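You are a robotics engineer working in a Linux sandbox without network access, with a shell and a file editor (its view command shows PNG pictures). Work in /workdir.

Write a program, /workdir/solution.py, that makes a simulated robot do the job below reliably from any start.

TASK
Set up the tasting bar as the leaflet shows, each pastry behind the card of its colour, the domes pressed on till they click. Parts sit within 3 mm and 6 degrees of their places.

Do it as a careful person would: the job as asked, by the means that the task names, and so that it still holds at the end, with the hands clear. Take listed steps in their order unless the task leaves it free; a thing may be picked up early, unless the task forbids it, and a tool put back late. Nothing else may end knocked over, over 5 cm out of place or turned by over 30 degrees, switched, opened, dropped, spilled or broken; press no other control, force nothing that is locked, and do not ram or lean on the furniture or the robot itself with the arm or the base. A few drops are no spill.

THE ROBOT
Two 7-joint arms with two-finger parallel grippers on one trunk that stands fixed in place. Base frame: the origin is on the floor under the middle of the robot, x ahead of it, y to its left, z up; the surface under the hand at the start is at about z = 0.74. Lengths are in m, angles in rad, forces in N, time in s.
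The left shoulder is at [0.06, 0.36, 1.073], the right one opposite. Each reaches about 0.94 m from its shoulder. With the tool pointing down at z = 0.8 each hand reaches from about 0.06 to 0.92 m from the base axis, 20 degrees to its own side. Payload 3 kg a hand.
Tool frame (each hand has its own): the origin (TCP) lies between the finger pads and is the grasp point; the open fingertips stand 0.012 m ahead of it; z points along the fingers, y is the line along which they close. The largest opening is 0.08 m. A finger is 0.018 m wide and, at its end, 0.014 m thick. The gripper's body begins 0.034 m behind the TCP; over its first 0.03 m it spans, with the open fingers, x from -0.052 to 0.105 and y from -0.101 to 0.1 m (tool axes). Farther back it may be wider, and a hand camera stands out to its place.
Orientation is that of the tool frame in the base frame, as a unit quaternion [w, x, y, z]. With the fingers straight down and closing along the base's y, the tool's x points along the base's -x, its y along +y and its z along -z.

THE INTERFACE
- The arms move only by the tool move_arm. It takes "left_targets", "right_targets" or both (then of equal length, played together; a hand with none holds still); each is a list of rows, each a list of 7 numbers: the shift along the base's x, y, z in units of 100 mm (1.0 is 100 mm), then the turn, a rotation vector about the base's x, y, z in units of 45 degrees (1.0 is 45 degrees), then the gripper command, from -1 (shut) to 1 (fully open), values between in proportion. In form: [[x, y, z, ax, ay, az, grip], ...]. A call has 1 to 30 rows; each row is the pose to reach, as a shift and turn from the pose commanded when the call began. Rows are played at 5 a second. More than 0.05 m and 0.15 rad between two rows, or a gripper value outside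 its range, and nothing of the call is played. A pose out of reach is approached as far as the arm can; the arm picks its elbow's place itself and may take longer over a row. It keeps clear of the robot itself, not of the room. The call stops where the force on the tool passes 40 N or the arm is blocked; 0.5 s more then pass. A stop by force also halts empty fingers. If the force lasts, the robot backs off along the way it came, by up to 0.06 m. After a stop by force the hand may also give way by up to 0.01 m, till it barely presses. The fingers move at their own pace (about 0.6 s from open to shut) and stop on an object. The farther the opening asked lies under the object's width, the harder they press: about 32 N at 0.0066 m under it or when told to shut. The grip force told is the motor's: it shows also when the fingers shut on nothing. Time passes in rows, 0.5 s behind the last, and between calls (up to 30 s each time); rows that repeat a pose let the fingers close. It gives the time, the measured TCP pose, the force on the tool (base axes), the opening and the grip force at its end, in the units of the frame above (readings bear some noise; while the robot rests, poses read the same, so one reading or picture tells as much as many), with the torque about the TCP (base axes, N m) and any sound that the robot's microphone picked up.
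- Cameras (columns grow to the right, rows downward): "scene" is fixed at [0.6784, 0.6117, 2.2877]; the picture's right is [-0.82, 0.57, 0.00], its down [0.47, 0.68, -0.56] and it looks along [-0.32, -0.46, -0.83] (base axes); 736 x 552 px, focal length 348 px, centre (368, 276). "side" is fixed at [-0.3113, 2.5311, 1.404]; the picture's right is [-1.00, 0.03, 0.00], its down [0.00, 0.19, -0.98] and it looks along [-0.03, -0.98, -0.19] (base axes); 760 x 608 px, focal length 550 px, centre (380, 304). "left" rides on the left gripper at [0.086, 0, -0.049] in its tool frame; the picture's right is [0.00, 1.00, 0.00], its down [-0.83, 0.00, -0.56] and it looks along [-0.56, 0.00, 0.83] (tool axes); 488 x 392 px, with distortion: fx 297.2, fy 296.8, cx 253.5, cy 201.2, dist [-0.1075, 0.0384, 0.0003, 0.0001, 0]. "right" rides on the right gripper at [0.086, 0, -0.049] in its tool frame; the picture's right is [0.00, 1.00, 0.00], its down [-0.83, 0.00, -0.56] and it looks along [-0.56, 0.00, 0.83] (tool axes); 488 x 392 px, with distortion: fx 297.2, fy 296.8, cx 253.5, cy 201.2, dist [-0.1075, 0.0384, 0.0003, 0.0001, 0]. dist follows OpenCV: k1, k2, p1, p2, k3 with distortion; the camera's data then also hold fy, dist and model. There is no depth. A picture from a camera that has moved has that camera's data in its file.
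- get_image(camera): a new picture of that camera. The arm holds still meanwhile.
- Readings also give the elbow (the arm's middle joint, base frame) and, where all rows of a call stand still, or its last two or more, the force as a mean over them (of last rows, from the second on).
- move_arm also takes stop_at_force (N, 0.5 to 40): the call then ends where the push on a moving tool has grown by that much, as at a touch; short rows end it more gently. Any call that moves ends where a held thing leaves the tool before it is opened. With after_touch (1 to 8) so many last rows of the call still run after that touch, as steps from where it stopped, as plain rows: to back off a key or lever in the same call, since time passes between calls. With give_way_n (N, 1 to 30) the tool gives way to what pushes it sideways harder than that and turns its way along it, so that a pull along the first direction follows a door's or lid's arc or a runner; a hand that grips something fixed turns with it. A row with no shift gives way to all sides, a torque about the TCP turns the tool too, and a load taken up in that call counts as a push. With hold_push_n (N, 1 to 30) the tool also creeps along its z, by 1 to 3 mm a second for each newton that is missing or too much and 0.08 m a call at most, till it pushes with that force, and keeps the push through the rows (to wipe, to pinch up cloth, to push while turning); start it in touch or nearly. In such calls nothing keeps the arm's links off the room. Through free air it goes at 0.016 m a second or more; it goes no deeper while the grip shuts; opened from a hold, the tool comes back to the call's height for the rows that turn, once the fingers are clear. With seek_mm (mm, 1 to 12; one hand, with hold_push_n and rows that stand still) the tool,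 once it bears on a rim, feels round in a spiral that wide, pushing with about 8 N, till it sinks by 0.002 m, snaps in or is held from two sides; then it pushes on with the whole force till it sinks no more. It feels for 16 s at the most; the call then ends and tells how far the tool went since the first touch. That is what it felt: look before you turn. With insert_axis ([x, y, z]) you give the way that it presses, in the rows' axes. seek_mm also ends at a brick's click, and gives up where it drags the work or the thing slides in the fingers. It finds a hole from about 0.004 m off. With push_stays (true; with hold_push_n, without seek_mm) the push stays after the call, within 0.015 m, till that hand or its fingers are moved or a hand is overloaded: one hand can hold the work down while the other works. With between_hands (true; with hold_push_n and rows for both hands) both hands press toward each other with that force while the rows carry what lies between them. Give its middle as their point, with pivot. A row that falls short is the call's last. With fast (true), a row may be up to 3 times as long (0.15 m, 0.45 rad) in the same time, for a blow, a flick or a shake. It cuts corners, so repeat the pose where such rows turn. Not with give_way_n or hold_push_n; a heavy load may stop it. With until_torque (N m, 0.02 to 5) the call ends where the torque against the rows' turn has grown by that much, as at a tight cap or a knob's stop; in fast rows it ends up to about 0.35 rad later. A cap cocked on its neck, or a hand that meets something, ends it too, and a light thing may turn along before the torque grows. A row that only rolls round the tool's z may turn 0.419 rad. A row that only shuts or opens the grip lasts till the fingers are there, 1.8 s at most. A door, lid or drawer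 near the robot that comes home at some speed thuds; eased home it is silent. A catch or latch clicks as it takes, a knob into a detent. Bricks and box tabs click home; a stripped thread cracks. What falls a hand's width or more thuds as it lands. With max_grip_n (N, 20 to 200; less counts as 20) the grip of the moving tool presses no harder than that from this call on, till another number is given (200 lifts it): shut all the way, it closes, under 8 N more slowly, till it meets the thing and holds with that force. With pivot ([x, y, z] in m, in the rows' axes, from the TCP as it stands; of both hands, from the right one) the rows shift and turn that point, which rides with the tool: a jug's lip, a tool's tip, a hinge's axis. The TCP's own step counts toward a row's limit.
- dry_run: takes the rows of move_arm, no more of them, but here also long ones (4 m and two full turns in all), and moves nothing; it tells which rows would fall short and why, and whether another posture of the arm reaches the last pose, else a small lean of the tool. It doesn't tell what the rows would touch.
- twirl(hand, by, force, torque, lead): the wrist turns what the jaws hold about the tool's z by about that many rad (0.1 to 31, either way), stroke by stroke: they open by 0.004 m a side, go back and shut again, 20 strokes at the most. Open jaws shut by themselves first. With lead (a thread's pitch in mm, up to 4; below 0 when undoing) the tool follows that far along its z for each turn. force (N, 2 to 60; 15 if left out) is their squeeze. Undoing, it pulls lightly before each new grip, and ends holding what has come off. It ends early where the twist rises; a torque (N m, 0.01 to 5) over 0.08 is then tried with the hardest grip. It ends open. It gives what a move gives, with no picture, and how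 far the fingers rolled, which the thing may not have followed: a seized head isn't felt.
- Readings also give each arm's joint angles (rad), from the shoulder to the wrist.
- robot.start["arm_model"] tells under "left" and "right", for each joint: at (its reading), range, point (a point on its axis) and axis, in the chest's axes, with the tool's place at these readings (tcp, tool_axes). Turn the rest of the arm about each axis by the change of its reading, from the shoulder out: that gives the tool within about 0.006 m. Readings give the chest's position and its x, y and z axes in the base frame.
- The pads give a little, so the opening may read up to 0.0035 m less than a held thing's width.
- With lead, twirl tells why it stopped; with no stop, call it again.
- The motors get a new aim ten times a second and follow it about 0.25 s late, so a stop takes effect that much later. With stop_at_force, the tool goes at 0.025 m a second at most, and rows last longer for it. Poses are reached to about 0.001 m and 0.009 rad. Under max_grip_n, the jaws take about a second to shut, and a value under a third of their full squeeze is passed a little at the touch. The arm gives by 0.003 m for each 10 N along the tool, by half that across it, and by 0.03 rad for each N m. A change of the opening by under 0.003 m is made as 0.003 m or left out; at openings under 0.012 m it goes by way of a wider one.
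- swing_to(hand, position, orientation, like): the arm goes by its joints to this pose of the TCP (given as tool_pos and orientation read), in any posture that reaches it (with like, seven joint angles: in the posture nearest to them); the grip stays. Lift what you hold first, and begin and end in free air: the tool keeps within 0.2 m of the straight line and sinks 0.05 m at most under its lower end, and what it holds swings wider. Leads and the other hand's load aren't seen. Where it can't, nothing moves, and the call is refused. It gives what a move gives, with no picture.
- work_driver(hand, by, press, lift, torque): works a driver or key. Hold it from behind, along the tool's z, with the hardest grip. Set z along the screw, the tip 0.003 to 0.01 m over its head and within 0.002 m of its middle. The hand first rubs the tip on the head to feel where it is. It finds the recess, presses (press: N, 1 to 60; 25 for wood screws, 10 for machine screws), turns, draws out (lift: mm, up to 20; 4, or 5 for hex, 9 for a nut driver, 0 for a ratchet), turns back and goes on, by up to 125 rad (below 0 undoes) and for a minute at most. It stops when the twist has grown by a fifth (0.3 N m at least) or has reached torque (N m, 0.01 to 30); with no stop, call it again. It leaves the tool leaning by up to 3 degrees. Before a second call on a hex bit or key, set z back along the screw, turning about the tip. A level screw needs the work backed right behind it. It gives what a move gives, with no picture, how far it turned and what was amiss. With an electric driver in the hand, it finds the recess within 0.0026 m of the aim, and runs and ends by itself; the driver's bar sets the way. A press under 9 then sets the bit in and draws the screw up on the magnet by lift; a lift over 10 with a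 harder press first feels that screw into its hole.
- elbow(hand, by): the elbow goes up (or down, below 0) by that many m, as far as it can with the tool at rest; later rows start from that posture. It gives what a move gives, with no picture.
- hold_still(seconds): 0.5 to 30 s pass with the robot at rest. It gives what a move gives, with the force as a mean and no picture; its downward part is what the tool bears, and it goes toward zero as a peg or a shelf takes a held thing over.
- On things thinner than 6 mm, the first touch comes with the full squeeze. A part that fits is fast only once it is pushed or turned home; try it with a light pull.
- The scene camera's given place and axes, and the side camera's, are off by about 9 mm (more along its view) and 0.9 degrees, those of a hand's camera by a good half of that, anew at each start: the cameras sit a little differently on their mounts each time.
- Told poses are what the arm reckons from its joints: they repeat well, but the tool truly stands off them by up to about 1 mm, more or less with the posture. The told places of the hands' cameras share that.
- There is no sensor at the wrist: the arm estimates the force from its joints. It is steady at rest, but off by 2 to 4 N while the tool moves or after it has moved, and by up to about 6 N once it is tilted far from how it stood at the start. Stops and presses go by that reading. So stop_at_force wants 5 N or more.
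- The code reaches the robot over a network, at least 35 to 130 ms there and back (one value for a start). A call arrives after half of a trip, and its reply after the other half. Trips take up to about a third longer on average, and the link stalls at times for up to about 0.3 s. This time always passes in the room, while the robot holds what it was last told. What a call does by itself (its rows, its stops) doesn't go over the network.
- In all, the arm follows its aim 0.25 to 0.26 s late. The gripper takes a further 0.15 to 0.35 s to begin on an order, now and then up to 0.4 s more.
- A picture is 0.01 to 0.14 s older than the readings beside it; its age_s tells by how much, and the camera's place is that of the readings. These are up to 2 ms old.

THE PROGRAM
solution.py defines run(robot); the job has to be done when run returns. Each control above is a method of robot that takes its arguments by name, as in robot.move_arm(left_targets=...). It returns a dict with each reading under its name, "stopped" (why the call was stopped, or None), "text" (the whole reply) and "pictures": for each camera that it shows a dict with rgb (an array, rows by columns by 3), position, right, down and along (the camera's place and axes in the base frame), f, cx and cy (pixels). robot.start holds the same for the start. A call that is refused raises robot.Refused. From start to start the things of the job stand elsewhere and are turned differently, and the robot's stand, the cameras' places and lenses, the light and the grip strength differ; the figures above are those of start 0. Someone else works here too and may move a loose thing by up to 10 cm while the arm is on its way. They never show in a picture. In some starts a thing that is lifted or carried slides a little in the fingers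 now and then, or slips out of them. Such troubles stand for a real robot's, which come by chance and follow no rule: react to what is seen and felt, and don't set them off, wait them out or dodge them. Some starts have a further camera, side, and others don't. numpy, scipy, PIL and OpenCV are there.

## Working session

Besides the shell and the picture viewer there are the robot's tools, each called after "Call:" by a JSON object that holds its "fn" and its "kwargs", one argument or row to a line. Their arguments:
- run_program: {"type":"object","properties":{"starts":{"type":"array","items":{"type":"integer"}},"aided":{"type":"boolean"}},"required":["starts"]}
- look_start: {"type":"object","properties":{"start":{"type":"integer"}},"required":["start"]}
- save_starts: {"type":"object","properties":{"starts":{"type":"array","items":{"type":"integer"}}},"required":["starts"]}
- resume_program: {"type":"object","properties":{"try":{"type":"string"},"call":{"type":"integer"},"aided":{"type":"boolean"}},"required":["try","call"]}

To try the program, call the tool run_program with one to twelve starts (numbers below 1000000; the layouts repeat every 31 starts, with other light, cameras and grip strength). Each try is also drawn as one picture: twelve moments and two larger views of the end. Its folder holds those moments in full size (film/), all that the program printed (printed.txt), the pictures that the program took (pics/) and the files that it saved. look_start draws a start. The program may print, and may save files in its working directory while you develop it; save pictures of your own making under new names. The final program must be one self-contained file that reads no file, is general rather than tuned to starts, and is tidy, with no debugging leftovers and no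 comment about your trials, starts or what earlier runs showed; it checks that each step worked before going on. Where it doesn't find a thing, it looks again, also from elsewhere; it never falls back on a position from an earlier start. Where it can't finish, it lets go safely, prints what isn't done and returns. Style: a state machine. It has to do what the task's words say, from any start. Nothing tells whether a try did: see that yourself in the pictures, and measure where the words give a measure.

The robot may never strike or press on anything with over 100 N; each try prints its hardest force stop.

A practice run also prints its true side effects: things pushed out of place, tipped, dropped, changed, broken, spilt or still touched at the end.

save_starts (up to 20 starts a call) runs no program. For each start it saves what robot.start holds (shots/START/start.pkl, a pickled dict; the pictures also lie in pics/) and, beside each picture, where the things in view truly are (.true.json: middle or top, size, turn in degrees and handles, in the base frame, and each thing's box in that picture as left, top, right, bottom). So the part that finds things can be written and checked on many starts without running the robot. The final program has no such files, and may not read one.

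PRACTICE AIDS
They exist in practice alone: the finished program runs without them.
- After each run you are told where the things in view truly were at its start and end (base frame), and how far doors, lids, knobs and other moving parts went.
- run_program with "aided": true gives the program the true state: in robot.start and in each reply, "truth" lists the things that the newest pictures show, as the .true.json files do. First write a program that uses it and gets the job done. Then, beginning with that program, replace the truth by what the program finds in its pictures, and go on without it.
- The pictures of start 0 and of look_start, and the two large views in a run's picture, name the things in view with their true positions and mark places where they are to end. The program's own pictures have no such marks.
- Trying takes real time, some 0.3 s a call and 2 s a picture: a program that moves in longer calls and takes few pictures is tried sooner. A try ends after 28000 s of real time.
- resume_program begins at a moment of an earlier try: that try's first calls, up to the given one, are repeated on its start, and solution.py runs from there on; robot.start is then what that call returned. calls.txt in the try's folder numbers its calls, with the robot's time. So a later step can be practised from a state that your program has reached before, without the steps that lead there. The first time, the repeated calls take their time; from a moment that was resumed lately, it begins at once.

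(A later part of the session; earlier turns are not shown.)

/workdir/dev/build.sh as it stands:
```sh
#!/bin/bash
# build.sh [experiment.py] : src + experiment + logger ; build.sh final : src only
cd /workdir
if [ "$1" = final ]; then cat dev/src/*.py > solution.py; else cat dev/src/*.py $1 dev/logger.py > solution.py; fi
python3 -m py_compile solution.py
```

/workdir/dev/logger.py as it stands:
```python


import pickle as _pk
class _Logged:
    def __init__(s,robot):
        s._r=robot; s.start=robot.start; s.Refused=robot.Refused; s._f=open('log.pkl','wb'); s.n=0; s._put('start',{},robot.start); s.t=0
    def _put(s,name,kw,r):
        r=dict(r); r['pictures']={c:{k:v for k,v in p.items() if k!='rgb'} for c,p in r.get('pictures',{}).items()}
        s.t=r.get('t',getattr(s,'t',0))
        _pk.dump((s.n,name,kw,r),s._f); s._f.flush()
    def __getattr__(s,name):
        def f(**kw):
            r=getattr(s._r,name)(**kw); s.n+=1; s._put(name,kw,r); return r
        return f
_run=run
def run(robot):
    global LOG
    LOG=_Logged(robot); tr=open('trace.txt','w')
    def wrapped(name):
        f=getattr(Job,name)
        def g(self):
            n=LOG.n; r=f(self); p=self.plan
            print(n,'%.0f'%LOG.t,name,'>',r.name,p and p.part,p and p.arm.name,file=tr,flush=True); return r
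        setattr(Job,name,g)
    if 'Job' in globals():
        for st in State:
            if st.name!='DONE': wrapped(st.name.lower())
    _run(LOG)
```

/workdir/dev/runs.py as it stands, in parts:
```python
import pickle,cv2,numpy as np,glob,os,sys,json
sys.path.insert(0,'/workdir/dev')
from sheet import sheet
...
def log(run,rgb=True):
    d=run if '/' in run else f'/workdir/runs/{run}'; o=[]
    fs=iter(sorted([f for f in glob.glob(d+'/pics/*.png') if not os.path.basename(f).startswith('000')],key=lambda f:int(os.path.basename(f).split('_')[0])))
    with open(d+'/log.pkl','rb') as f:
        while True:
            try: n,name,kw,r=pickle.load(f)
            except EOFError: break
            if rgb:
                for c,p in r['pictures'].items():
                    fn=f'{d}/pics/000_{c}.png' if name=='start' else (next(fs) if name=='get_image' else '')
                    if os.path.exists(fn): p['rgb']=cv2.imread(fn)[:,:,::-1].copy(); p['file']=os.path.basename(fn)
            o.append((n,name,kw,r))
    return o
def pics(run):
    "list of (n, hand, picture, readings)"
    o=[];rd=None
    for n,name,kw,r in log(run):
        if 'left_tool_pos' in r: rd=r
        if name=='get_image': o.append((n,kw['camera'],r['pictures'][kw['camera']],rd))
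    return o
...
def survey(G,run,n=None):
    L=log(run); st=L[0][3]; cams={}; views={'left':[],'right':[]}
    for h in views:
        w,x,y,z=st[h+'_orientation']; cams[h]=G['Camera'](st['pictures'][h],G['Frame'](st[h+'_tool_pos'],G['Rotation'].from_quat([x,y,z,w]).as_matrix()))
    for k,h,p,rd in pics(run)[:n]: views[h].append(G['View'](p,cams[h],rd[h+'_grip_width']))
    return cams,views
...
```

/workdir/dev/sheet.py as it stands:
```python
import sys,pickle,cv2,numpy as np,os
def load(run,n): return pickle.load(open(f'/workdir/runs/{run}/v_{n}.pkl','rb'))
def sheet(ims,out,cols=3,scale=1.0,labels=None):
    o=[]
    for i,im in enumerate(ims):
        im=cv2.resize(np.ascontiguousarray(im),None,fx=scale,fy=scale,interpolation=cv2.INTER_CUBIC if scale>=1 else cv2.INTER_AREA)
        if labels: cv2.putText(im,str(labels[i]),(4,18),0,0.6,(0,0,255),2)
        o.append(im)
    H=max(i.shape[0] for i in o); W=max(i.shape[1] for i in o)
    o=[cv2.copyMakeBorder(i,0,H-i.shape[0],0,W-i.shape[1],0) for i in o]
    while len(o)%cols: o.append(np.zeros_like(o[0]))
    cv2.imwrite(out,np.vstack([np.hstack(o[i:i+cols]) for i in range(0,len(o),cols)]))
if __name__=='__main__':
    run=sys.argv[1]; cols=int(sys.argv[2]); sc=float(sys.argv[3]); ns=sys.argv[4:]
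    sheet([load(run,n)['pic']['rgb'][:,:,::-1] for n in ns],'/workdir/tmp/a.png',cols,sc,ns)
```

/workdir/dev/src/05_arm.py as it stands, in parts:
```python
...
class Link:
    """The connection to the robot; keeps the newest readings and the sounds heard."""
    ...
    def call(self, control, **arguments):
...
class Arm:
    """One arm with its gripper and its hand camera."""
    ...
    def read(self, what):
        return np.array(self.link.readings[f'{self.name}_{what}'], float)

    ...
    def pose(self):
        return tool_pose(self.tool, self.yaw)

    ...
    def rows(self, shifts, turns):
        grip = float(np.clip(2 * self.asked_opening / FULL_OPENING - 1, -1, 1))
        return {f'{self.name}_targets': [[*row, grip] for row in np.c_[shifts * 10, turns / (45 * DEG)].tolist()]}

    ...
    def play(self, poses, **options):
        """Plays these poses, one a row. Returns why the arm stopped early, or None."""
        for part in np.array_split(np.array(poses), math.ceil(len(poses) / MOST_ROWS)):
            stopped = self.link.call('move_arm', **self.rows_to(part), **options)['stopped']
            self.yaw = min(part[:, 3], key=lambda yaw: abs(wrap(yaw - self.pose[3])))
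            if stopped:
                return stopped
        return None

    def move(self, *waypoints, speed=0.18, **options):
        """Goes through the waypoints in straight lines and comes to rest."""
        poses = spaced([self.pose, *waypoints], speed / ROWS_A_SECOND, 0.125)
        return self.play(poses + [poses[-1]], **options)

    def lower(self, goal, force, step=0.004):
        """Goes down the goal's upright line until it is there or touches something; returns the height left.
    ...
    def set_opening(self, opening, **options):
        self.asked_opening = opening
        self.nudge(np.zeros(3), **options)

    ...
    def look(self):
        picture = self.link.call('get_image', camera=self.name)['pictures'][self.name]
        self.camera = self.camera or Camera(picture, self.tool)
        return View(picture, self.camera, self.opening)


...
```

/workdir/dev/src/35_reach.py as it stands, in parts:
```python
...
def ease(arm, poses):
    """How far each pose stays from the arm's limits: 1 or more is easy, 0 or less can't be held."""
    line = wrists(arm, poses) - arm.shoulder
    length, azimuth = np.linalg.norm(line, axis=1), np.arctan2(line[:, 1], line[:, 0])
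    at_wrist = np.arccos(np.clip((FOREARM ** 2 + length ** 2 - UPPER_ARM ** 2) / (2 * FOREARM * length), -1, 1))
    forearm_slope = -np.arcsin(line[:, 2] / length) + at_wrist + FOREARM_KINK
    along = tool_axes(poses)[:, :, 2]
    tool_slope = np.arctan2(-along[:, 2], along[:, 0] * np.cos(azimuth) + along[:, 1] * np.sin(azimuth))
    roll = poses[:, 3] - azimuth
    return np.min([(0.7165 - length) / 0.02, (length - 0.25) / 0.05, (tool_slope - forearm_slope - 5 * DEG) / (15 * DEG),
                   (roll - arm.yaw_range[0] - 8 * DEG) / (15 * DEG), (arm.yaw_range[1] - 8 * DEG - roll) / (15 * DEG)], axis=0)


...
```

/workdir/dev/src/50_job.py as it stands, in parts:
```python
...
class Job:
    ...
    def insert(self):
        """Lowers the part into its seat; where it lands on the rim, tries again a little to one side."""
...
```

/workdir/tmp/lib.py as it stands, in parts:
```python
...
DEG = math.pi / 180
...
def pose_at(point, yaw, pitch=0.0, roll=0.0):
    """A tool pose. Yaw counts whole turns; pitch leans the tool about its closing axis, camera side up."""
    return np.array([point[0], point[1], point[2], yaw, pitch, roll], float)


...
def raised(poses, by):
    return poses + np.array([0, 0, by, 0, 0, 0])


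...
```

View /workdir/runs/013_start0/film.png

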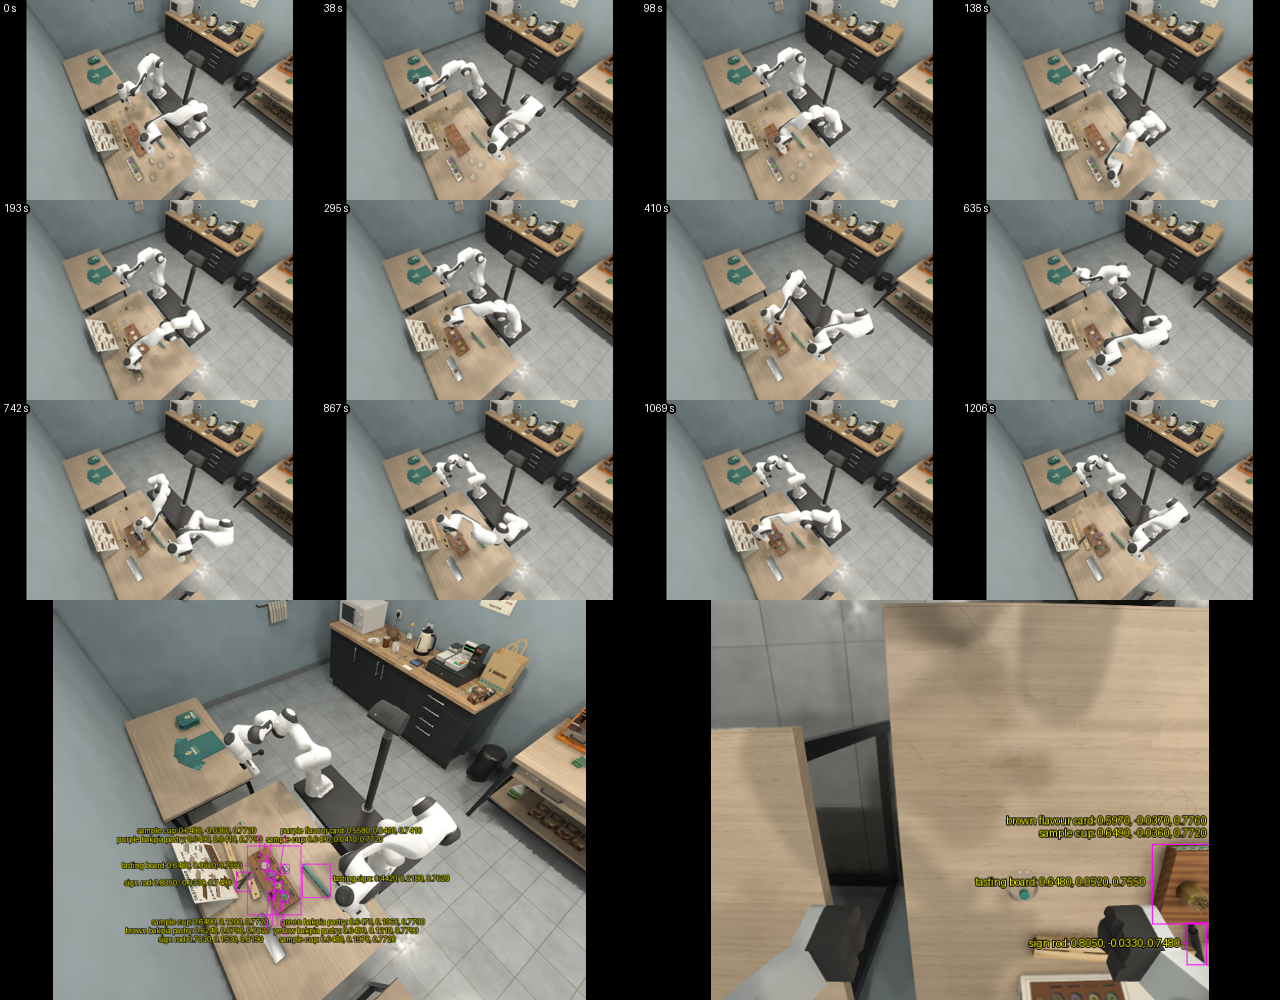

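```bash
cd /workdir && cat > dev/show.py <<'E'
"show.py RUN a b [truth name] : calls a..b, compact (mm)"
import sys; sys.path.insert(0,'/workdir/dev')
from runs import *
run=sys.argv[1]; L=log(run,False); name=sys.argv[4] if len(sys.argv)>4 else None
mm=lambda v:' '.join('%.1f'%(x*1000) for x in v)
k=0
for n,c,kw,r in L:
    if c=='get_image': k+=1
    if not int(sys.argv[2])<=n<=int(sys.argv[3]) or c=='dry_run': continue
    tr=''
    if name: tr=' | '.join('%s t%s y%s'%(' '.join('%.0f'%(x*1000) for x in t['centre']),t['tilt'],t['yaw']) for t in r.get('truth',[]) if name in t['name'])
    if c=='move_arm':
        h='left' if 'left_targets' in kw else 'right'; rows=kw[h+'_targets']; e=rows[-1]
        print(n,'%.0f'%r['t'],h[0],len(rows),*[v for k_,v in kw.items() if 'targets' not in k_],'d(%.1f %.1f %.1f)'%tuple(np.array(e[:3])*100),'@',mm(r[h+'_tool_pos']),'F',*r[h+'_ft_force'],'w%.1f g%.1f'%(r[h+'_grip_width']*1000,r[h+'_grasp_force']),(r['stopped'] or '').replace('stopped in ','').replace('the ','').replace(' hand','')[:42],r.get('heard') or '',tr)
    else: print(n,c,'#%d'%k if c=='get_image' else '',tr)
E
ls runs/013_start0/pics | sed -n '1,8p;60,64p' | tr '\n' ' '; echo; python3 dev/show.py 013_start0 166 175 'yellow bak'; python3 dev/show.py 013_start0 189 196 'brown bak';  python3 dev/show.py 013_start0 229 240 'brown bak'; echo; python3 dev/show.py 013_start0 419 431 'yellow fla'
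```

```text
000_left.json 000_left.png 000_right.json 000_right.png 000_scene.json 000_scene.png 000_side.json 000_side.png 122_left.png 127_left.json 127_left.png 132_left.json 132_left.png 
166 get_image #42 818 410 756 t0 y91.0
167 239 l 3 d(0.0 0.0 0.0) @ 648.5 41.1 856.2 F -1.6 1.4 -0.6 w55.8 g0.0   818 410 756 t0 y91.0
169 244 l 19 d(170.5 368.4 -28.8) @ 818.2 409.2 826.6 F -1.2 -0.9 0.7 w55.8 g0.0   818 410 756 t0 y91.0
170 get_image #43 818 410 756 t0 y91.0
171 245 l 2 d(0.4 0.3 -4.2) @ 819.5 410.4 823.3 F -0.6 -0.6 -0.2 w55.8 g0.1   818 410 756 t0 y91.0
172 248 l 14 5.0 d(-0.9 -0.9 -55.9) @ 818.8 408.7 767.1 F 1.1 -1.0 0.5 w55.8 g0.1   818 410 756 t0 y91.0
173 250 l 3 20.0 d(0.0 0.0 0.0) @ 818.7 408.8 766.9 F 1.0 -1.0 0.6 w33.5 g2.4 row 2 (left): held thing left tool; comman  819 409 756 t0 y87.0
174 get_image #44 819 409 756 t0 y87.0
175 252 l 6 d(0.0 0.0 30.0) @ 818.7 408.8 797.0 F -0.1 -1.0 -2.5 w33.5 g2.7   819 409 786 t0 y87.0
189 271 l 12 d(171.6 231.0 -28.5) @ 819.4 349.6 827.1 F -1.0 -0.5 0.1 w56.6 g0.0   819 350 756 t0 y91.0
190 get_image #48 819 350 756 t0 y91.0
191 272 l 2 d(0.1 -0.0 -4.7) @ 819.4 349.2 822.8 F -1.4 -0.2 -0.3 w56.6 g0.1   819 350 756 t0 y91.0
192 275 l 14 5.0 d(0.1 0.4 -55.4) @ 819.7 349.8 767.9 F -0.5 -1.2 -2.3 w56.6 g0.0   819 350 756 t0 y91.0
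193 277 l 3 20.0 d(0.0 0.0 0.0) @ 819.7 349.9 767.9 F -0.3 -1.3 -1.9 w28.9 g14.2 row 3 (left): held thing left tool; comman  819 349 756 t0 y90.0
194 278 l 3 d(0.0 0.0 0.0) @ 819.7 349.9 767.9 F -0.4 -1.3 -2.1 w46.0 g0.0   819 349 756 t0 y90.0
195 280 l 6 d(0.0 0.0 60.0) @ 819.6 349.7 828.0 F -0.1 -1.4 -0.6 w46.0 g0.0   819 349 756 t0 y90.0
196 282 l 3 d(0.0 0.0 0.0) @ 819.6 349.7 827.9 F 0.0 -1.5 -0.6 w80.0 g0.0   819 349 756 t0 y90.0
229 340 l 18 d(400.5 -130.5 -291.8) @ 820.4 349.9 827.2 F -2.9 -1.2 0.0 w56.2 g0.1   819 349 756 t0 y90.0
230 get_image #57 819 349 756 t0 y90.0
231 341 l 2 d(-0.1 -1.2 -4.8) @ 820.1 348.3 822.4 F -1.6 0.3 0.4 w56.2 g0.2   819 349 756 t0 y90.0
232 344 l 14 5.0 d(0.2 0.4 -55.0) @ 821.1 349.0 767.7 F 0.3 -0.3 0.3 w56.2 g0.0   819 349 756 t0 y90.0
233 346 l 3 20.0 d(0.0 0.0 0.0) @ 821.1 348.9 767.6 F 0.4 -0.2 0.6 w34.3 g1.2   818 349 756 t0 y86.0
234 get_image #58 818 349 756 t0 y86.0
235 348 l 6 d(0.0 0.0 30.0) @ 821.0 348.5 798.1 F -0.7 -1.3 -2.4 w34.3 g1.4   818 349 786 t0 y86.0
237 352 l 23 d(-171.5 -385.4 58.5) @ 616.7 23.8 856.4 F 0.7 -0.4 -1.0 w33.9 g0.0 row 18 (left): held thing left tool; comma  631 79 782 t0 y66.0
238 353 l 3 d(0.0 0.0 0.0) @ 616.9 24.1 856.4 F 0.3 -0.7 -0.6 w46.0 g0.2   631 79 782 t0 y66.0
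239 355 l 6 d(0.0 0.0 60.0) @ 617.1 24.5 916.4 F -1.0 -1.6 -0.9 w46.0 g0.1   631 79 782 t0 y66.0

419 get_image #96 784 -324 768 t0 y-97.0
420 603 r 2 d(2.3 2.0 -5.2) @ 787.0 -323.6 837.6 F -1.4 0.2 3.3 w63.6 g0.1   784 -324 768 t0 y-97.0
421 606 r 14 5.0 d(-0.6 -0.2 -54.8) @ 786.5 -323.8 782.8 F 0.0 -0.4 2.1 w63.6 g0.0   784 -324 768 t0 y-97.0
422 608 r 3 20.0 d(0.0 0.0 0.0) @ 786.5 -323.9 782.8 F -0.1 -0.3 1.9 w49.5 g18.7   784 -324 768 t0 y-97.0
423 get_image #97 784 -324 768 t0 y-97.0
424 610 r 6 d(0.0 0.0 30.0) @ 786.2 -324.3 813.2 F -0.8 -0.4 1.0 w49.5 g18.8   783 -325 798 t0 y-97.0
426 616 r 24 d(-188.4 445.2 37.6) @ 597.7 121.6 850.2 F -1.1 -2.3 1.8 w49.5 g18.0   595 120 829 t0 y-90.0
427 get_image #98 595 120 829 t0 y-90.0
428 617 r 2 d(0.1 -1.6 -3.0) @ 598.2 119.9 847.8 F -0.5 -1.6 2.3 w49.5 g18.0   596 119 827 t0 y-90.0
429 620 r 11 6.0 d(-0.4 0.1 -40.0) @ 598.1 119.8 807.9 F -1.7 0.0 4.1 w44.1 g0.7 row 11 (right): held thing left tool; comm  596 120 778 t5 y-90.0
430 622 r 3 d(0.0 0.0 0.0) @ 598.5 119.3 808.3 F -1.4 0.7 2.3 w59.3 g0.1   597 120 776 t5 y-90.0
431 623 r 6 d(0.0 0.0 60.0) @ 598.2 119.5 867.8 F 0.0 -0.5 -1.3 w59.3 g0.1   597 120 776 t5 y-90.0
```

```bash
cd /workdir && python3 dev/show.py 013_start0 476 497 'purple fla'; echo; python3 dev/show.py 013_start0 723 746 'rod' | cut -c1-170; echo;  python3 dev/show.py 013_start0 751 772 'rod'| cut -c1-170
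```

```text
476 689 r 11 d(216.8 -86.7 -157.3) @ 815.9 -86.6 843.0 F -2.5 -0.6 1.5 w64.0 g0.0   814 -86 768 t0 y-97.0
477 get_image #111 814 -86 768 t0 y-97.0
478 690 r 2 d(0.5 0.5 -5.2) @ 817.1 -86.1 837.5 F -1.8 -0.3 1.6 w64.0 g0.0   814 -86 768 t0 y-97.0
479 693 r 14 5.0 d(-0.7 -0.0 -54.7) @ 816.0 -86.8 783.4 F -0.9 0.9 0.8 w64.0 g0.1   814 -86 768 t0 y-97.0
480 695 r 3 20.0 d(0.0 0.0 0.0) @ 816.1 -86.6 783.6 F -0.6 0.8 0.6 w49.5 g19.2   814 -87 768 t0 y-97.0
481 get_image #112 814 -87 768 t0 y-97.0
482 697 r 6 d(0.0 0.0 30.0) @ 815.6 -85.8 813.0 F -1.1 0.4 -0.7 w49.5 g18.7   814 -87 797 t0 y-97.0
484 701 r 14 d(-217.8 128.0 38.6) @ 597.6 41.9 851.0 F -0.9 0.7 0.3 w49.5 g19.2   596 41 835 t0 y-89.0
485 get_image #113 596 41 836 t0 y-89.0
486 702 r 2 d(0.7 -0.1 -3.0) @ 598.9 41.3 848.8 F -0.3 1.1 0.5 w49.5 g18.8   597 41 833 t0 y-89.0
487 704 r 11 6.0 d(-0.6 0.5 -40.2) @ 598.0 41.9 808.7 F -0.5 -0.8 -0.1 w49.5 g19.1   596 41 793 t0 y-90.0
488 get_image #114 596 41 793 t0 y-90.0
489 706 r 2 d(-0.4 0.7 -1.1) @ 598.2 42.8 807.5 F -0.7 -0.5 -0.6 w49.5 g19.3   596 42 791 t0 y-90.0
490 707 r 8 6.0 d(-0.6 -0.2 -15.9) @ 598.0 42.5 805.4 F -0.3 -0.1 1.2 w49.5 g18.8 row 3 (right): force on tool changed by as  596 42 786 t0 y-90.0
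491 708 r 7 6.0 d(-0.4 0.1 -13.8) @ 597.9 42.9 805.3 F 0.6 0.4 1.6 w49.5 g19.2 row 4 (right): force on tool changed by as  596 42 786 t0 y-90.0
492 709 r 2 d(0.0 0.0 4.0) @ 597.1 42.5 809.1 F -1.0 -0.1 0.1 w49.5 g19.0   595 42 790 t1 y-90.0
493 710 r 2 d(-0.2 0.7 -1.5) @ 596.7 43.3 807.9 F -1.0 -1.6 1.0 w49.5 g18.7   595 43 788 t1 y-90.0
494 712 r 9 6.0 d(0.2 -0.1 -16.3) @ 597.3 42.8 805.7 F 0.5 -0.7 1.6 w49.5 g18.9 row 4 (right): force on tool changed by as  595 42 786 t1 y-90.0
495 713 r 8 6.0 d(-0.4 0.4 -14.1) @ 597.2 43.1 805.9 F 1.8 -1.1 2.5 w49.5 g19.1 row 3 (right): force on tool changed by as  595 42 786 t1 y-90.0
496 714 r 2 d(0.0 0.0 4.0) @ 597.0 43.6 809.6 F -0.3 -0.4 1.7 w49.5 g19.0   595 43 790 t1 y-90.0
497 715 r 2 d(0.7 -2.3 -2.0) @ 597.0 42.1 807.6 F -0.3 -0.1 2.0 w49.5 g19.0   595 41 788 t1 y-90.0

723 1034 l 19 d(356.8 -397.5 -200.2) @ 775.8 81.6 919.6 F -1.8 0.7 -0.9 w40.2 g0.1   776 82 813 t0 y82.0 | 766 13 813 t0 y82.0
724 get_image #160 776 82 813 t0 y82.0 | 766 13 813 t0 y82.0
725 1035 l 2 d(-0.1 0.3 -4.2) @ 776.5 82.5 915.9 F -0.5 -1.0 -1.1 w40.2 g0.1   776 82 813 t0 y82.0 | 766 13 813 t0 y82.0
726 1038 l 14 5.0 d(-0.8 -0.6 -55.5) @ 775.5 82.3 860.0 F 0.1 -0.2 0.7 w40.2 g0.0   776 82 813 t0 y82.0 | 766 13 813 t0 y82.0
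727 1040 l 3 200.0 d(0.0 0.0 0.0) @ 775.5 82.4 860.0 F 0.1 -0.1 0.9 w14.8 g32.2   776 83 814 t0 y82.0 | 766 13 813 t0 y82.0
728 get_image #161 776 83 814 t0 y82.0 | 766 13 813 t0 y82.0
729 1042 l 6 d(0.0 0.0 30.0) @ 775.5 82.3 890.4 F 0.0 -0.4 -1.5 w14.8 g31.2   776 82 844 t0 y82.0 | 766 13 813 t0 y82.0
731 1044 l 7 d(-73.4 69.6 35.6) @ 701.6 151.2 925.7 F 1.3 -0.5 0.4 w14.8 g32.0   702 151 879 t0 y82.0 | 766 13 813 t0 y82.0
732 get_image #162 702 151 879 t0 y82.0 | 766 13 813 t0 y82.0
733 1045 l 2 d(1.6 2.3 -3.0) @ 703.8 154.0 922.8 F 0.7 -0.7 0.1 w14.8 g32.1   704 154 876 t0 y82.0 | 766 13 813 t0 y82.0
734 1047 l 9 6.0 d(-0.6 -0.5 -35.8) @ 703.2 153.4 886.6 F -0.4 -1.8 0.5 w14.8 g32.1   704 153 840 t0 y82.0 | 766 13 813 t0 y82.0
735 get_image #163 704 153 840 t0 y82.0 | 766 13 813 t0 y82.0
736 1048 l 2 d(0.5 2.9 -0.6) @ 703.2 156.0 886.6 F -0.6 -1.2 -0.1 w14.8 g31.9   704 156 840 t0 y82.0 | 766 13 813 t0 y82.0
737 1050 l 11 6.0 d(0.5 0.3 -20.6) @ 704.3 156.7 882.1 F -1.1 -0.9 0.7 w14.8 g31.9 row 6 (left): force on tool changed by as   705 157 836 t0 y82.0 | 766 13 813 t0 y82.0
738 1051 l 9 6.0 d(-0.6 -0.4 -16.1) @ 703.8 156.3 882.3 F -1.1 -0.8 0.7 w14.8 g32.1 row 4 (left): force on tool changed by as   704 157 836 t1 y81.0 | 766 13 813 t0 y82.0
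739 1052 l 2 d(0.0 0.0 4.0) @ 703.9 156.3 886.3 F -0.3 -1.8 -0.1 w14.8 g32.7   704 157 840 t1 y81.0 | 766 13 813 t0 y82.0
740 1053 l 2 d(-0.9 0.6 -0.3) @ 703.1 157.0 886.1 F -0.7 -2.0 0.2 w14.8 g31.7   703 157 840 t0 y81.0 | 766 13 813 t0 y82.0
741 1055 l 11 6.0 d(-0.1 -0.1 -20.1) @ 703.2 157.0 882.1 F -1.0 -0.8 0.7 w14.8 g31.6 row 5 (left): force on tool changed by as   703 157 836 t1 y81.0 | 766 13 813 t0 y82.
742 1056 l 9 6.0 d(-0.2 -0.1 -16.1) @ 702.5 156.3 881.9 F 0.1 -0.2 0.5 w14.8 g32.1 row 4 (left): force on tool changed by as   703 157 836 t1 y81.0 | 766 13 813 t0 y82.0
743 1057 l 2 d(0.0 0.0 4.0) @ 702.6 156.8 886.4 F -0.6 -0.2 0.5 w14.8 g31.4   703 157 840 t1 y81.0 | 766 13 813 t0 y82.0
744 1058 l 2 d(1.2 -1.8 -0.4) @ 703.3 154.7 885.2 F -1.5 -1.0 -0.1 w14.8 g31.7   703 155 839 t1 y81.0 | 766 13 813 t0 y82.0
745 1061 l 10 6.0 d(0.5 0.3 -19.2) @ 704.1 154.7 866.4 F 0.3 -0.3 -1.8 w14.8 g31.7   704 154 820 t2 y81.0 | 766 13 813 t0 y82.0
746 1062 l 3 d(0.0 0.0 0.0) @ 704.1 154.7 866.4 F 0.4 -0.1 -1.4 w24.2 g0.2   703 153 820 t0 y81.0 | 766 13 813 t0 y82.0

751 1068 l 8 d(62.5 -142.4 -5.9) @ 766.8 12.6 920.4 F -0.3 -1.7 -0.7 w40.2 g0.1   703 153 819 t0 y81.0 | 766 13 813 t0 y82.0
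752 get_image #165 703 153 819 t0 y81.0 | 766 13 813 t0 y82.0
753 1069 l 2 d(-1.0 -0.1 -5.0) @ 765.7 12.4 915.8 F -2.2 -2.0 1.1 w40.2 g0.0   703 153 819 t0 y81.0 | 766 13 813 t0 y82.0
754 1073 l 14 5.0 d(0.1 0.1 -55.4) @ 765.6 12.8 859.6 F 0.2 -1.0 -2.5 w40.2 g0.0   703 153 819 t0 y81.0 | 766 13 813 t0 y82.0
755 1074 l 3 200.0 d(0.0 0.0 0.0) @ 765.7 12.7 859.8 F 0.2 -1.1 -2.6 w14.8 g32.0   703 153 819 t0 y81.0 | 766 13 814 t0 y82.0
756 get_image #166 703 153 819 t0 y81.0 | 766 13 814 t0 y82.0
757 1076 l 6 d(0.0 0.0 30.0) @ 765.3 12.8 889.6 F -1.6 -0.8 -0.3 w14.8 g32.2   703 153 819 t0 y81.0 | 766 13 843 t0 y82.0
759 1079 l 8 d(-61.0 -49.1 36.2) @ 704.5 -36.7 926.3 F -0.6 1.2 -1.1 w14.8 g31.6   703 153 819 t0 y81.0 | 705 -36 880 t0 y82.0
760 get_image #167 703 153 819 t0 y81.0 | 705 -36 880 t0 y82.0
761 1080 l 2 d(1.6 -3.6 -3.0) @ 705.7 -40.0 922.9 F -0.4 0.2 -0.6 w14.8 g32.0   703 153 819 t0 y81.0 | 707 -40 877 t0 y82.0
762 1082 l 10 6.0 d(0.4 -0.3 -36.1) @ 706.8 -40.4 887.3 F -0.5 -1.4 -1.5 w14.8 g31.2   703 153 819 t0 y81.0 | 707 -40 841 t0 y82.0
763 get_image #168 703 153 819 t0 y81.0 | 707 -40 841 t0 y82.0
764 1083 l 2 d(2.7 2.4 -1.5) @ 709.9 -37.9 885.1 F -0.9 -2.0 -2.0 w14.8 g32.3   703 153 819 t0 y81.0 | 710 -37 839 t0 y82.0
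765 1085 l 10 6.0 d(-0.4 -0.1 -19.3) @ 708.9 -38.2 881.7 F 0.9 -0.9 -1.6 w14.8 g31.6 row 5 (left): force on tool changed by as   703 153 819 t0 y81.0 | 710 -38 836 t0 y82
766 1086 l 8 6.0 d(0.6 0.2 -15.9) @ 710.0 -38.0 881.6 F 0.1 -1.8 -1.2 w14.8 g32.0 row 4 (left): force on tool changed by as   703 153 819 t0 y81.0 | 710 -38 836 t1 y81.0
767 1087 l 2 d(0.0 0.0 4.0) @ 709.7 -37.7 885.4 F 0.6 -1.9 -2.3 w14.8 g32.3   703 153 819 t0 y81.0 | 710 -37 839 t1 y81.0
768 1088 l 2 d(-0.9 0.3 0.4) @ 708.9 -37.5 885.8 F 0.5 -2.1 -1.5 w14.8 g32.5   703 153 819 t0 y81.0 | 709 -37 840 t1 y81.0
769 1090 l 11 6.0 d(-0.1 0.1 -20.0) @ 708.4 -37.5 881.7 F -0.6 -2.1 -0.8 w14.8 g31.6 row 6 (left): force on tool changed by as   703 153 819 t0 y81.0 | 709 -37 836 t0 y81
770 1091 l 8 6.0 d(0.4 0.1 -15.9) @ 709.0 -38.1 881.8 F -0.5 -1.8 -0.8 w14.8 g32.3 row 3 (left): force on tool changed by as   703 153 819 t0 y81.0 | 709 -38 836 t1 y81.0
771 1092 l 2 d(0.0 0.0 4.0) @ 708.1 -37.4 885.8 F -0.2 -1.1 -2.6 w14.8 g32.1   703 153 819 t0 y81.0 | 708 -37 839 t1 y81.0
772 1093 l 2 d(1.5 -1.9 -0.0) @ 710.2 -39.3 885.6 F -1.0 -1.0 -2.1 w14.8 g32.5   703 153 819 t0 y81.0 | 710 -39 840 t1 y81.0
```

```bash
cd /workdir && cat > dev/slides.py <<'E'
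"slides.py RUN : true place of the held thing in the tool frame, printed where it changes"
import sys; sys.path.insert(0,'/workdir/dev')
from runs import *
from scipy.spatial.transform import Rotation as Ro
for run in sys.argv[1:]:
  L=log(run,False); cur={'left':None,'right':None}; tot=0
  for n,c,kw,r in L:
    if 'left_tool_pos' not in r or 'truth' not in r: continue
    for h in cur:
        w,x,y,z=r[h+'_orientation']; R=Ro.from_quat([x,y,z,w]).as_matrix(); p=np.array(r[h+'_tool_pos'])
        hold=r[h+'_grasp_force']>0.9 and r[h+'_grip_width']>0.005
        if hold:
            T=[(np.linalg.norm(np.array(t['centre'])-p),t) for t in r['truth'] if 'board' not in t['name']]; d,t=min(T,key=lambda e:e[0])
            q=(np.array(t['centre'])-p)@R*1000
            if abs(q[1])>4 or d>0.075 or (abs(r[h+'_grip_width']-.0144)<.0003 and 'rod' not in t['name']): continue
            if cur[h] is None: cur[h]=dict(name=t['name'],t0=r['t'],q=q,tilt=t['tilt'],ev=[],n=n)
            elif np.abs(q-cur[h]['q']).max()>1.7 or abs(t['tilt']-cur[h]['tilt'])>2:
                cur[h]['ev'].append('%d:%.0fs d(%.0f %.0f %.0f) tilt%d'%(n,r['t']-cur[h]['t0'],*(q-cur[h]['q']),t['tilt'])); cur[h]['q']=q; cur[h]['tilt']=t['tilt']
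        if cur[h] and (not hold or 'left the tool' in (r['stopped'] or '') and n>cur[h]['n']):
            c_=cur[h]; tot+=r['t']-c_['t0']; out='left the tool' in (r['stopped'] or '')
            if c_['ev'] or out: print(run,c_['n'],c_['name'],'%.0fs'%(r['t']-c_['t0']),*c_['ev'],'OUT@%d'%n if out else '')
            cur[h]=None
  print(run,'held %.0f s'%tot)
E
python3 dev/slides.py 013_start0; for n in 133 153; do python3 dev/show.py 013_start0 $n $n; done; python3 dev/show.py 013_start0 351 366; python3 dev/show.py 013_start0 296 308
cat > dev/pic.py <<'E'
"pic.py RUN cols scale call.. : pictures of these calls -> tmp/a.png"
import sys; sys.path.insert(0,'/workdir/dev')
from runs import *
P={n:p for n,h,p,rd in pics(sys.argv[1])}; ns=[int(a) for a in sys.argv[4:]]
sheet([P[n]['rgb'][:,:,::-1].copy() for n in ns],'/workdir/tmp/a.png',int(sys.argv[2]),float(sys.argv[3]),[str(n) for n in ns])
E
python3 dev/pic.py 013_start0 4 0.85 732 735 760 763 423 427 485 488 352 357 132+0 2>/dev/null || python3 dev/pic.py 013_start0 4 0.85 732 735 760 763 423 427 485 488 352 357 174 178
```

```text
013_start0 233 brown bakpia pastry 6s OUT@237
013_start0 325 yellow bakpia pastry 16s 326:1s d(-1 -1 -11) tilt0 329:4s d(1 1 -4) tilt0 
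013_start0 422 yellow flavour card 12s 426:7s d(1 -1 6) tilt0 OUT@429
013_start0 480 purple flavour card 77s 490:12s d(1 0 4) tilt0 508:33s d(-1 0 -0) tilt6 543:72s d(1 -0 0) tilt2 
013_start0 755 sign rod 80s 788:39s d(1 0 0) tilt3 
013_start0 held 343 s
133 195 l 3 20.0 d(0.0 0.0 0.0) @ 820.4 288.7 766.6 F 1.6 -1.8 -0.7 w33.5 g2.9 row 3 (left): held thing left tool; comman  
153 221 l 3 20.0 d(0.0 0.0 0.0) @ 821.4 229.1 767.2 F 0.7 -1.0 0.9 w33.5 g2.6 row 3 (left): held thing left tool; comman  
351 512 r 20 d(160.4 514.9 68.1) @ 646.4 196.1 881.6 F -1.2 -1.8 -1.0 w14.4 g32.0   
352 get_image #83 
353 512 r 2 d(1.4 2.5 -3.0) @ 646.6 195.8 881.9 F -1.1 -1.8 -0.9 w14.4 g31.8   
354 513 r 13 6.0 d(1.2 2.8 -50.8) @ 645.8 196.4 880.5 F -0.3 -0.9 -1.9 w14.4 g32.0   
355 get_image #84 
356 514 r 2 d(1.9 1.9 -3.0) @ 645.8 197.2 879.7 F 0.7 -0.3 -1.0 w14.4 g31.9   
357 515 r 13 6.0 d(1.9 1.1 -48.6) @ 646.6 197.9 875.2 F 1.9 -1.4 -0.8 w14.4 g31.5   
358 516 r 4 d(1.1 0.4 -45.1) @ 646.0 198.4 853.3 F 0.8 -1.2 -0.9 w14.4 g32.4   
359 517 r 17 6.0 d(1.7 -0.1 -32.2) @ 646.7 196.7 850.5 F 0.5 0.1 0.4 w14.4 g32.4   
360 518 r 2 d(0.0 0.0 4.0) @ 646.3 197.2 854.2 F 0.9 -1.0 0.2 w14.4 g32.3   
361 519 r 3 d(0.8 1.7 -24.1) @ 646.4 197.6 842.1 F -1.6 -0.9 0.9 w14.4 g32.2   
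362 520 r 11 6.0 d(0.7 1.3 -21.0) @ 645.0 197.4 839.2 F -1.7 -1.2 1.6 w14.4 g31.7   
363 521 r 2 d(0.0 0.0 4.0) @ 645.5 197.4 842.8 F -1.7 -1.2 1.2 w14.4 g31.6   
364 522 r 2 d(2.3 -0.4 -12.7) @ 645.9 197.1 838.4 F 0.0 -1.2 0.3 w14.4 g31.9   
365 525 r 9 6.0 d(1.9 -0.1 -17.3) @ 646.3 197.8 825.3 F -0.6 0.6 4.2 w14.4 g31.9   
366 526 r 3 d(-0.0 -0.0 -1.5) @ 646.4 197.7 825.2 F -1.1 1.5 7.3 w14.4 g31.9   
296 get_image #74 
297 437 r 2 d(-1.0 0.7 -0.4) @ 649.2 41.2 828.3 F -1.3 -0.1 -0.2 w14.4 g32.5   
298 439 r 5 6.0 d(0.4 0.0 -9.3) @ 649.6 42.8 823.1 F -1.6 0.1 0.2 w14.4 g32.2 row 5 (right): force on tool changed by as  
299 440 r 3 6.0 d(-0.0 -1.6 -4.1) @ 649.3 40.1 819.3 F -1.8 1.0 2.7 w14.4 g31.5   
300 442 r 3 d(-0.0 -0.0 -1.5) @ 649.5 40.2 819.2 F -2.2 0.5 5.4 w14.4 g31.6   
301 443 r 3 d(-0.0 -0.0 -1.5) @ 649.8 40.3 819.2 F -2.6 0.4 6.8 w14.4 g32.0   
302 444 r 3 d(-0.0 -0.0 -1.5) @ 649.9 40.1 819.1 F -2.6 0.8 8.4 w14.4 g31.5   
303 445 r 3 d(-0.0 -0.0 -1.5) @ 650.3 40.3 819.0 F -3.4 0.4 12.1 w14.4 g32.0   
304 446 r 3 d(-0.0 -0.0 -1.5) @ 650.3 40.6 819.0 F -2.8 -0.3 13.9 w14.4 g32.2   
305 448 r 3 d(-0.0 -0.0 -1.5) @ 650.9 40.8 818.7 F -2.7 -0.6 17.4 w14.4 g31.4   
306 449 r 3 d(-0.0 -0.0 -1.5) @ 651.1 41.1 818.6 F -2.7 -1.4 18.5 w14.4 g31.7   
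307 450 r 3 d(-0.0 -0.0 -1.5) @ 650.8 40.9 817.8 F -3.5 -2.0 18.6 w14.4 g32.2  snap 
308 451 r 3 d(0.0 0.0 5.0) @ 650.7 40.7 817.9 F -2.0 0.4 11.2 w14.4 g32.0   Traceback (most recent call last):
  File "/workdir/dev/pic.py", line 5, in <module>
    sheet([P[n]['rgb'][:,:,::-1].copy() for n in ns],'/workdir/tmp/a.png',int(sys.argv[2]),float(sys.argv[3]),[str(n) for n in ns])
           ~^^^
KeyError: 357
```

View /workdir/tmp/a.png

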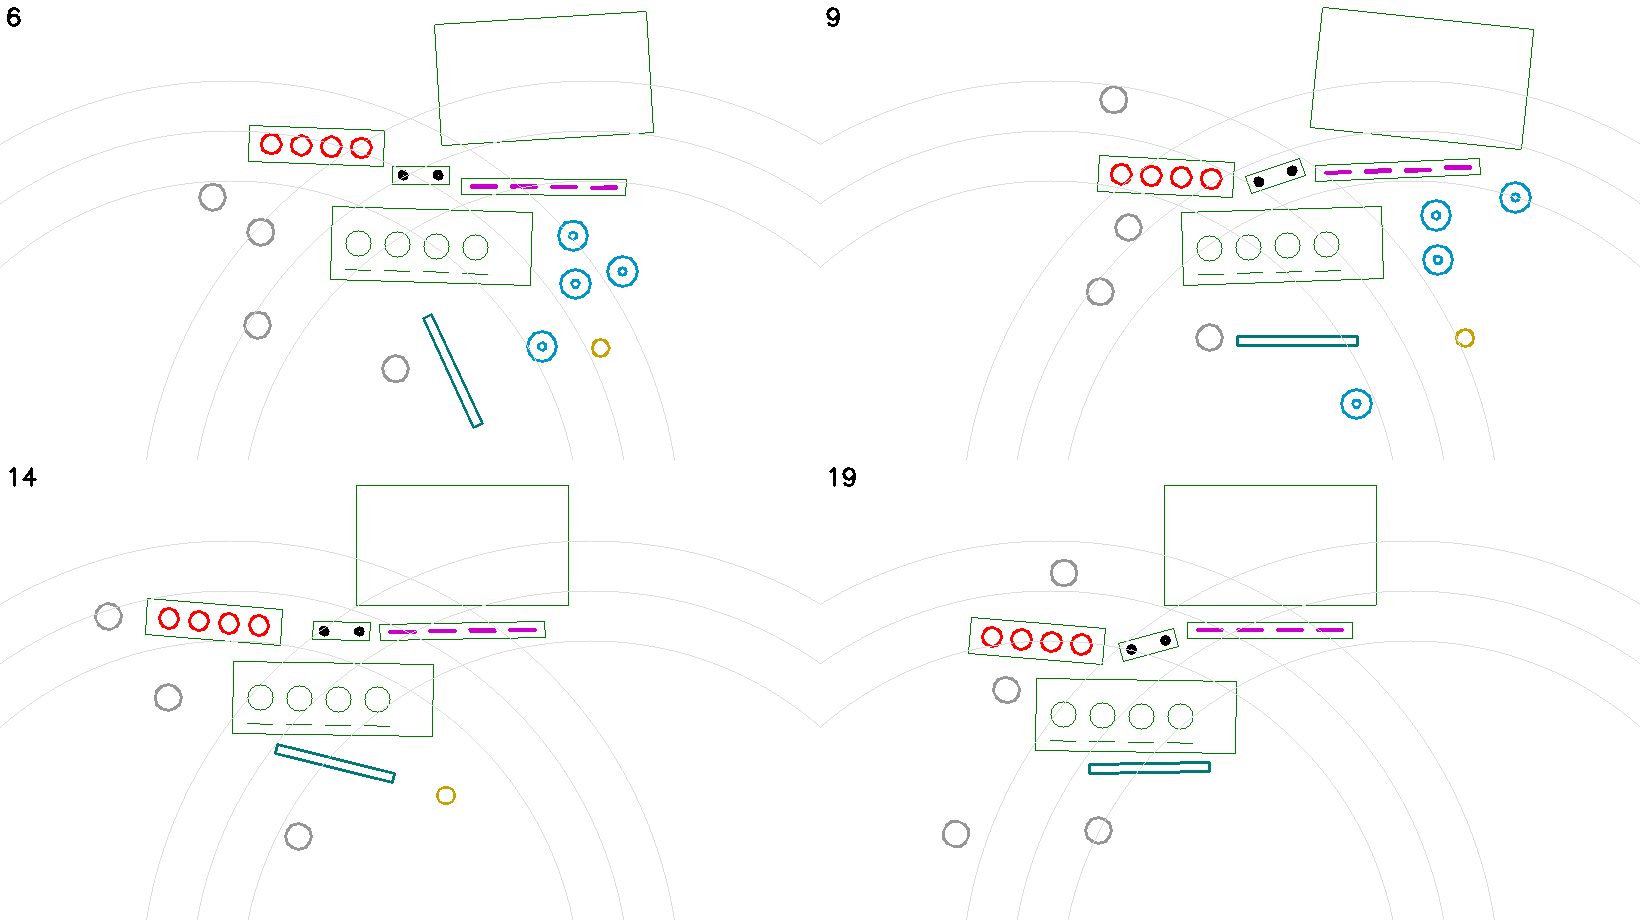

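```bash
cd /workdir && python3 dev/pic.py 013_start0 4 0.8 732 735 760 763 423 427 485 488 352 355 174 178 && python3 - <<'E'
import sys; sys.path.insert(0,'/workdir/dev')
from runs import *
L=log('013_start0',False)
for n in (350,351,354,357,365):
    r=L[n][3]; print(n,r.get('right_joint angles'),r.get('right_elbow'),r.get('right_orientation')); print([l for l in r['text'].split('\n') if not l.startswith(('left','right_','chest','right joints'))][:5])
E
```

```text
350 None None None
['every row is in reach']
351 [1.3, 1.501, -1.461, 0.956, 1.604, 1.428, 2.073] [0.2228, -0.0778, 1.0862] [-0.055, 0.76, 0.643, 0.071]
['t: 511.6']
354 [1.302, 1.501, -1.459, 0.958, 1.604, 1.426, 2.072] [0.2229, -0.077, 1.0861] [-0.055, 0.76, 0.644, 0.071]
['t: 513.2', 'right hand out of reach, approached as far as the arm can: row 1 (row 1: joint 7 at its end (1 is at the shoulder); short by 0.004 m and 0.0 rad)']
357 [1.288, 1.48, -1.403, 0.941, 1.553, 1.395, 2.068] [0.2259, -0.079, 1.088] [-0.055, 0.757, 0.647, 0.071]
['t: 515.1', 'right hand out of reach, approached as far as the arm can: row 2 (row 2: joint 7 at its end (1 is at the shoulder); short by 0.003 m and 0.0 rad)']
365 [1.265, 1.529, -1.335, 0.909, 1.546, 1.321, 2.073] [0.2319, -0.082, 1.067] [-0.055, 0.758, 0.646, 0.069]
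['t: 524.6']
```

View /workdir/tmp/a.png

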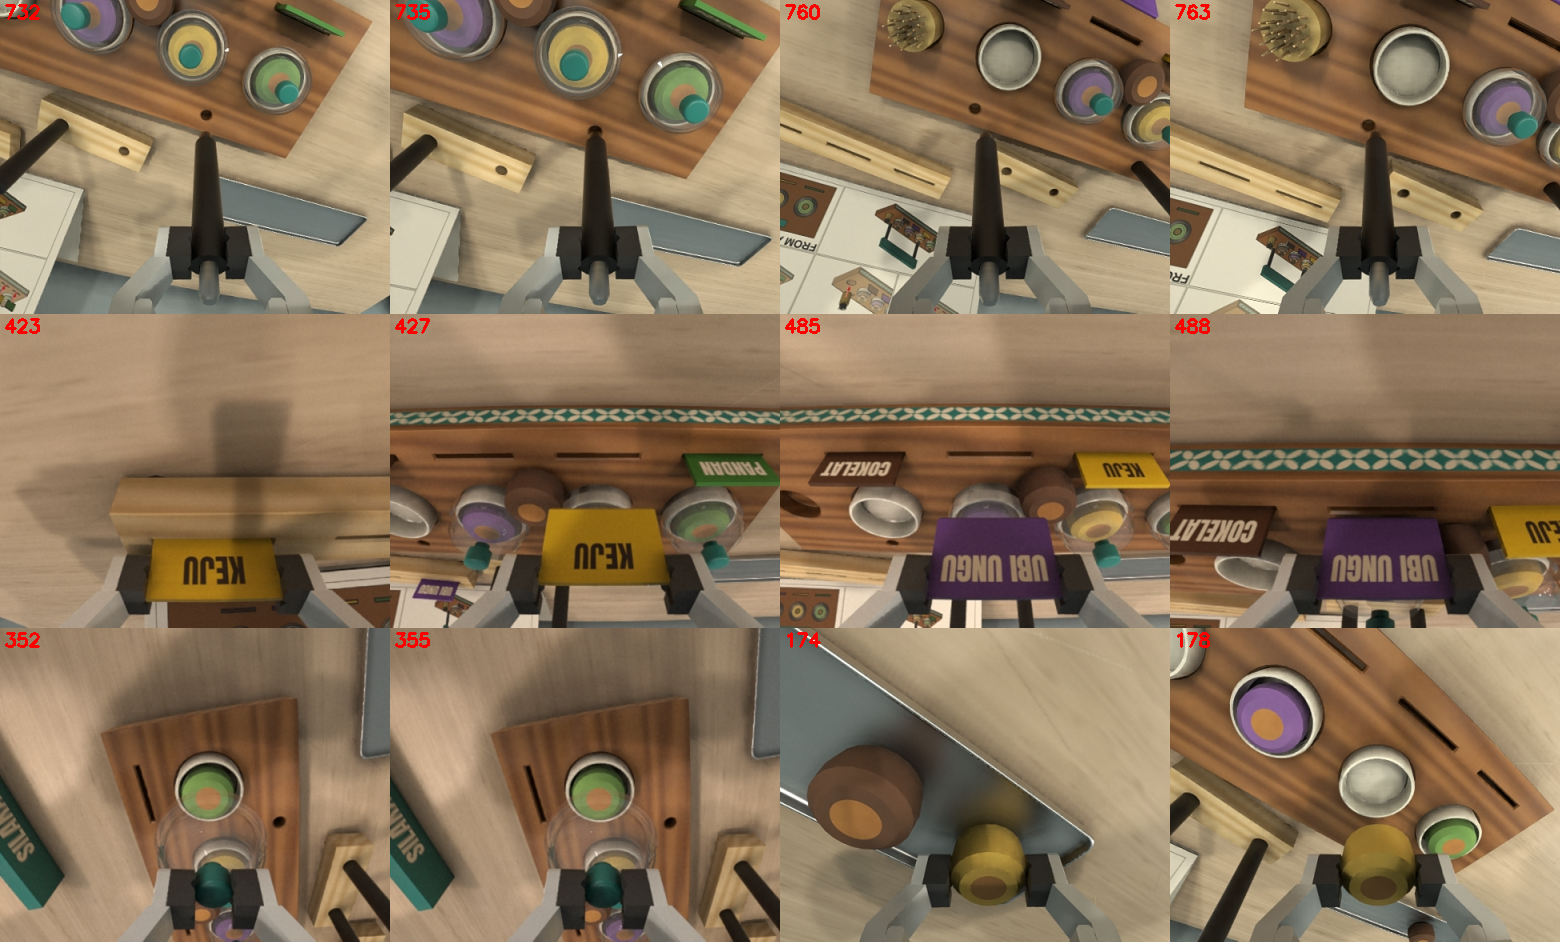

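```bash
cd /workdir
python3 - <<'E'
def sub(p,a,b,cnt=1):
    s=open(p).read(); assert a in s,(p,a); open(p,'w').write(s.replace(a,b,cnt))
sub('/workdir/dev/src/35_reach.py',"roll = poses[:, 3] - azimuth","roll = arm.side * (poses[:, 3] - azimuth)")
E
cat > dev/exp_a.py <<'E'
def run(robot):
    link=Link(robot); L,R=Arm(link,'left'),Arm(link,'right')
    for a in (L,R): a.move(a.park)
    T=lambda name:[t for t in link.readings['truth'] if name in t['name']]
    def over(a,p,h=.06,top=.95): a.move(raised(a.pose,max(0,top-a.pose[2])),np.r_[p[:2],top,p[3:]],raised(p,h)); a.look()
    def grip(a,w,rows,**o):
        a.asked_opening=w; z=np.zeros((rows,3)); r=link.call('move_arm',**a.rows(z,z),**o); return '%.1f/%.1f%s'%(a.opening*1e3,a.read('grasp_force'),'!' if r['stopped'] else '')
    P=[(.82,.29),(.818,.41),(.821,.23),(.819,.35)]
    for (x,y),(frm,rows,mg) in zip(P,[(.056,3,20),(.056,1,200),(.042,1,20),(.042,1,200)]):
        p=pose_at((x,y,.7674),70*DEG); L.set_opening(.056); over(L,p,top=.9 if L.pose[2]<1 else .95); L.lower(p,5); o=[]
        for k in range(9):
            grip(L,frm,1,max_grip_n=mg); o.append(grip(L,.034,rows,max_grip_n=mg))
        print(frm,rows,mg,*o); L.set_opening(.056)
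    L.set_opening(.04,max_grip_n=200); p=pose_at((.776,.082,.8604),0); over(L,p,top=.97); L.lower(p,5); L.set_opening(0); L.move(raised(p,.05)); o=[]
    for k,pitch in enumerate((0,0,0,-10,-10,20)):
        p=pose_at((.50,.05,.8524),0,L.pose[4]); L.move(raised(p,.05),raised(p,.01)); L.lower(raised(p,-.004),5,.001); z=L.pose[2]
        L.set_opening(.024); L.set_opening(.04); L.move(raised(L.pose,.06),speed=.1); link.call('hold_still',seconds=4); L.look()
        t=min(T('rod'),key=lambda t:t['centre'][0]); o.append('%.4f %s t%s'%(z,t['centre'],t['tilt']))
        if t['tilt']>5 or k==5: break
        p=pose_at((*t['centre'][:2],.8524),0,pitch*DEG); L.move(raised(p,.06)); L.lower(p,5); L.set_opening(0)
    print(*o,sep=' | '); L.move(raised(L.pose,.05),L.park)
    C=[(.784,-.325),(.794,-.246),(.804,-.166)]
    for (x,y),(tips,mg) in zip(C,[(.019,20),(.0145,20),(.019,200)]):
        p=pose_at((x,y,.75+tips+.0138),-7*DEG,-10*DEG); R.set_opening(.064); over(R,p,top=.9); R.lower(p,5); R.set_opening(0,max_grip_n=mg); R.move(raised(p,.03),speed=.05)
        q=raised(p,.03)+[-.05,0,0,0,0,0]
        for k in range(8):
            R.move(q); R.move(q+[-.02,.08,.02,.2,0,0])
            if R.opening<.04: break
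        R.move(q); R.set_opening(.064)
E
dev/build.sh dev/exp_a.py
```

```text
(no output)
```

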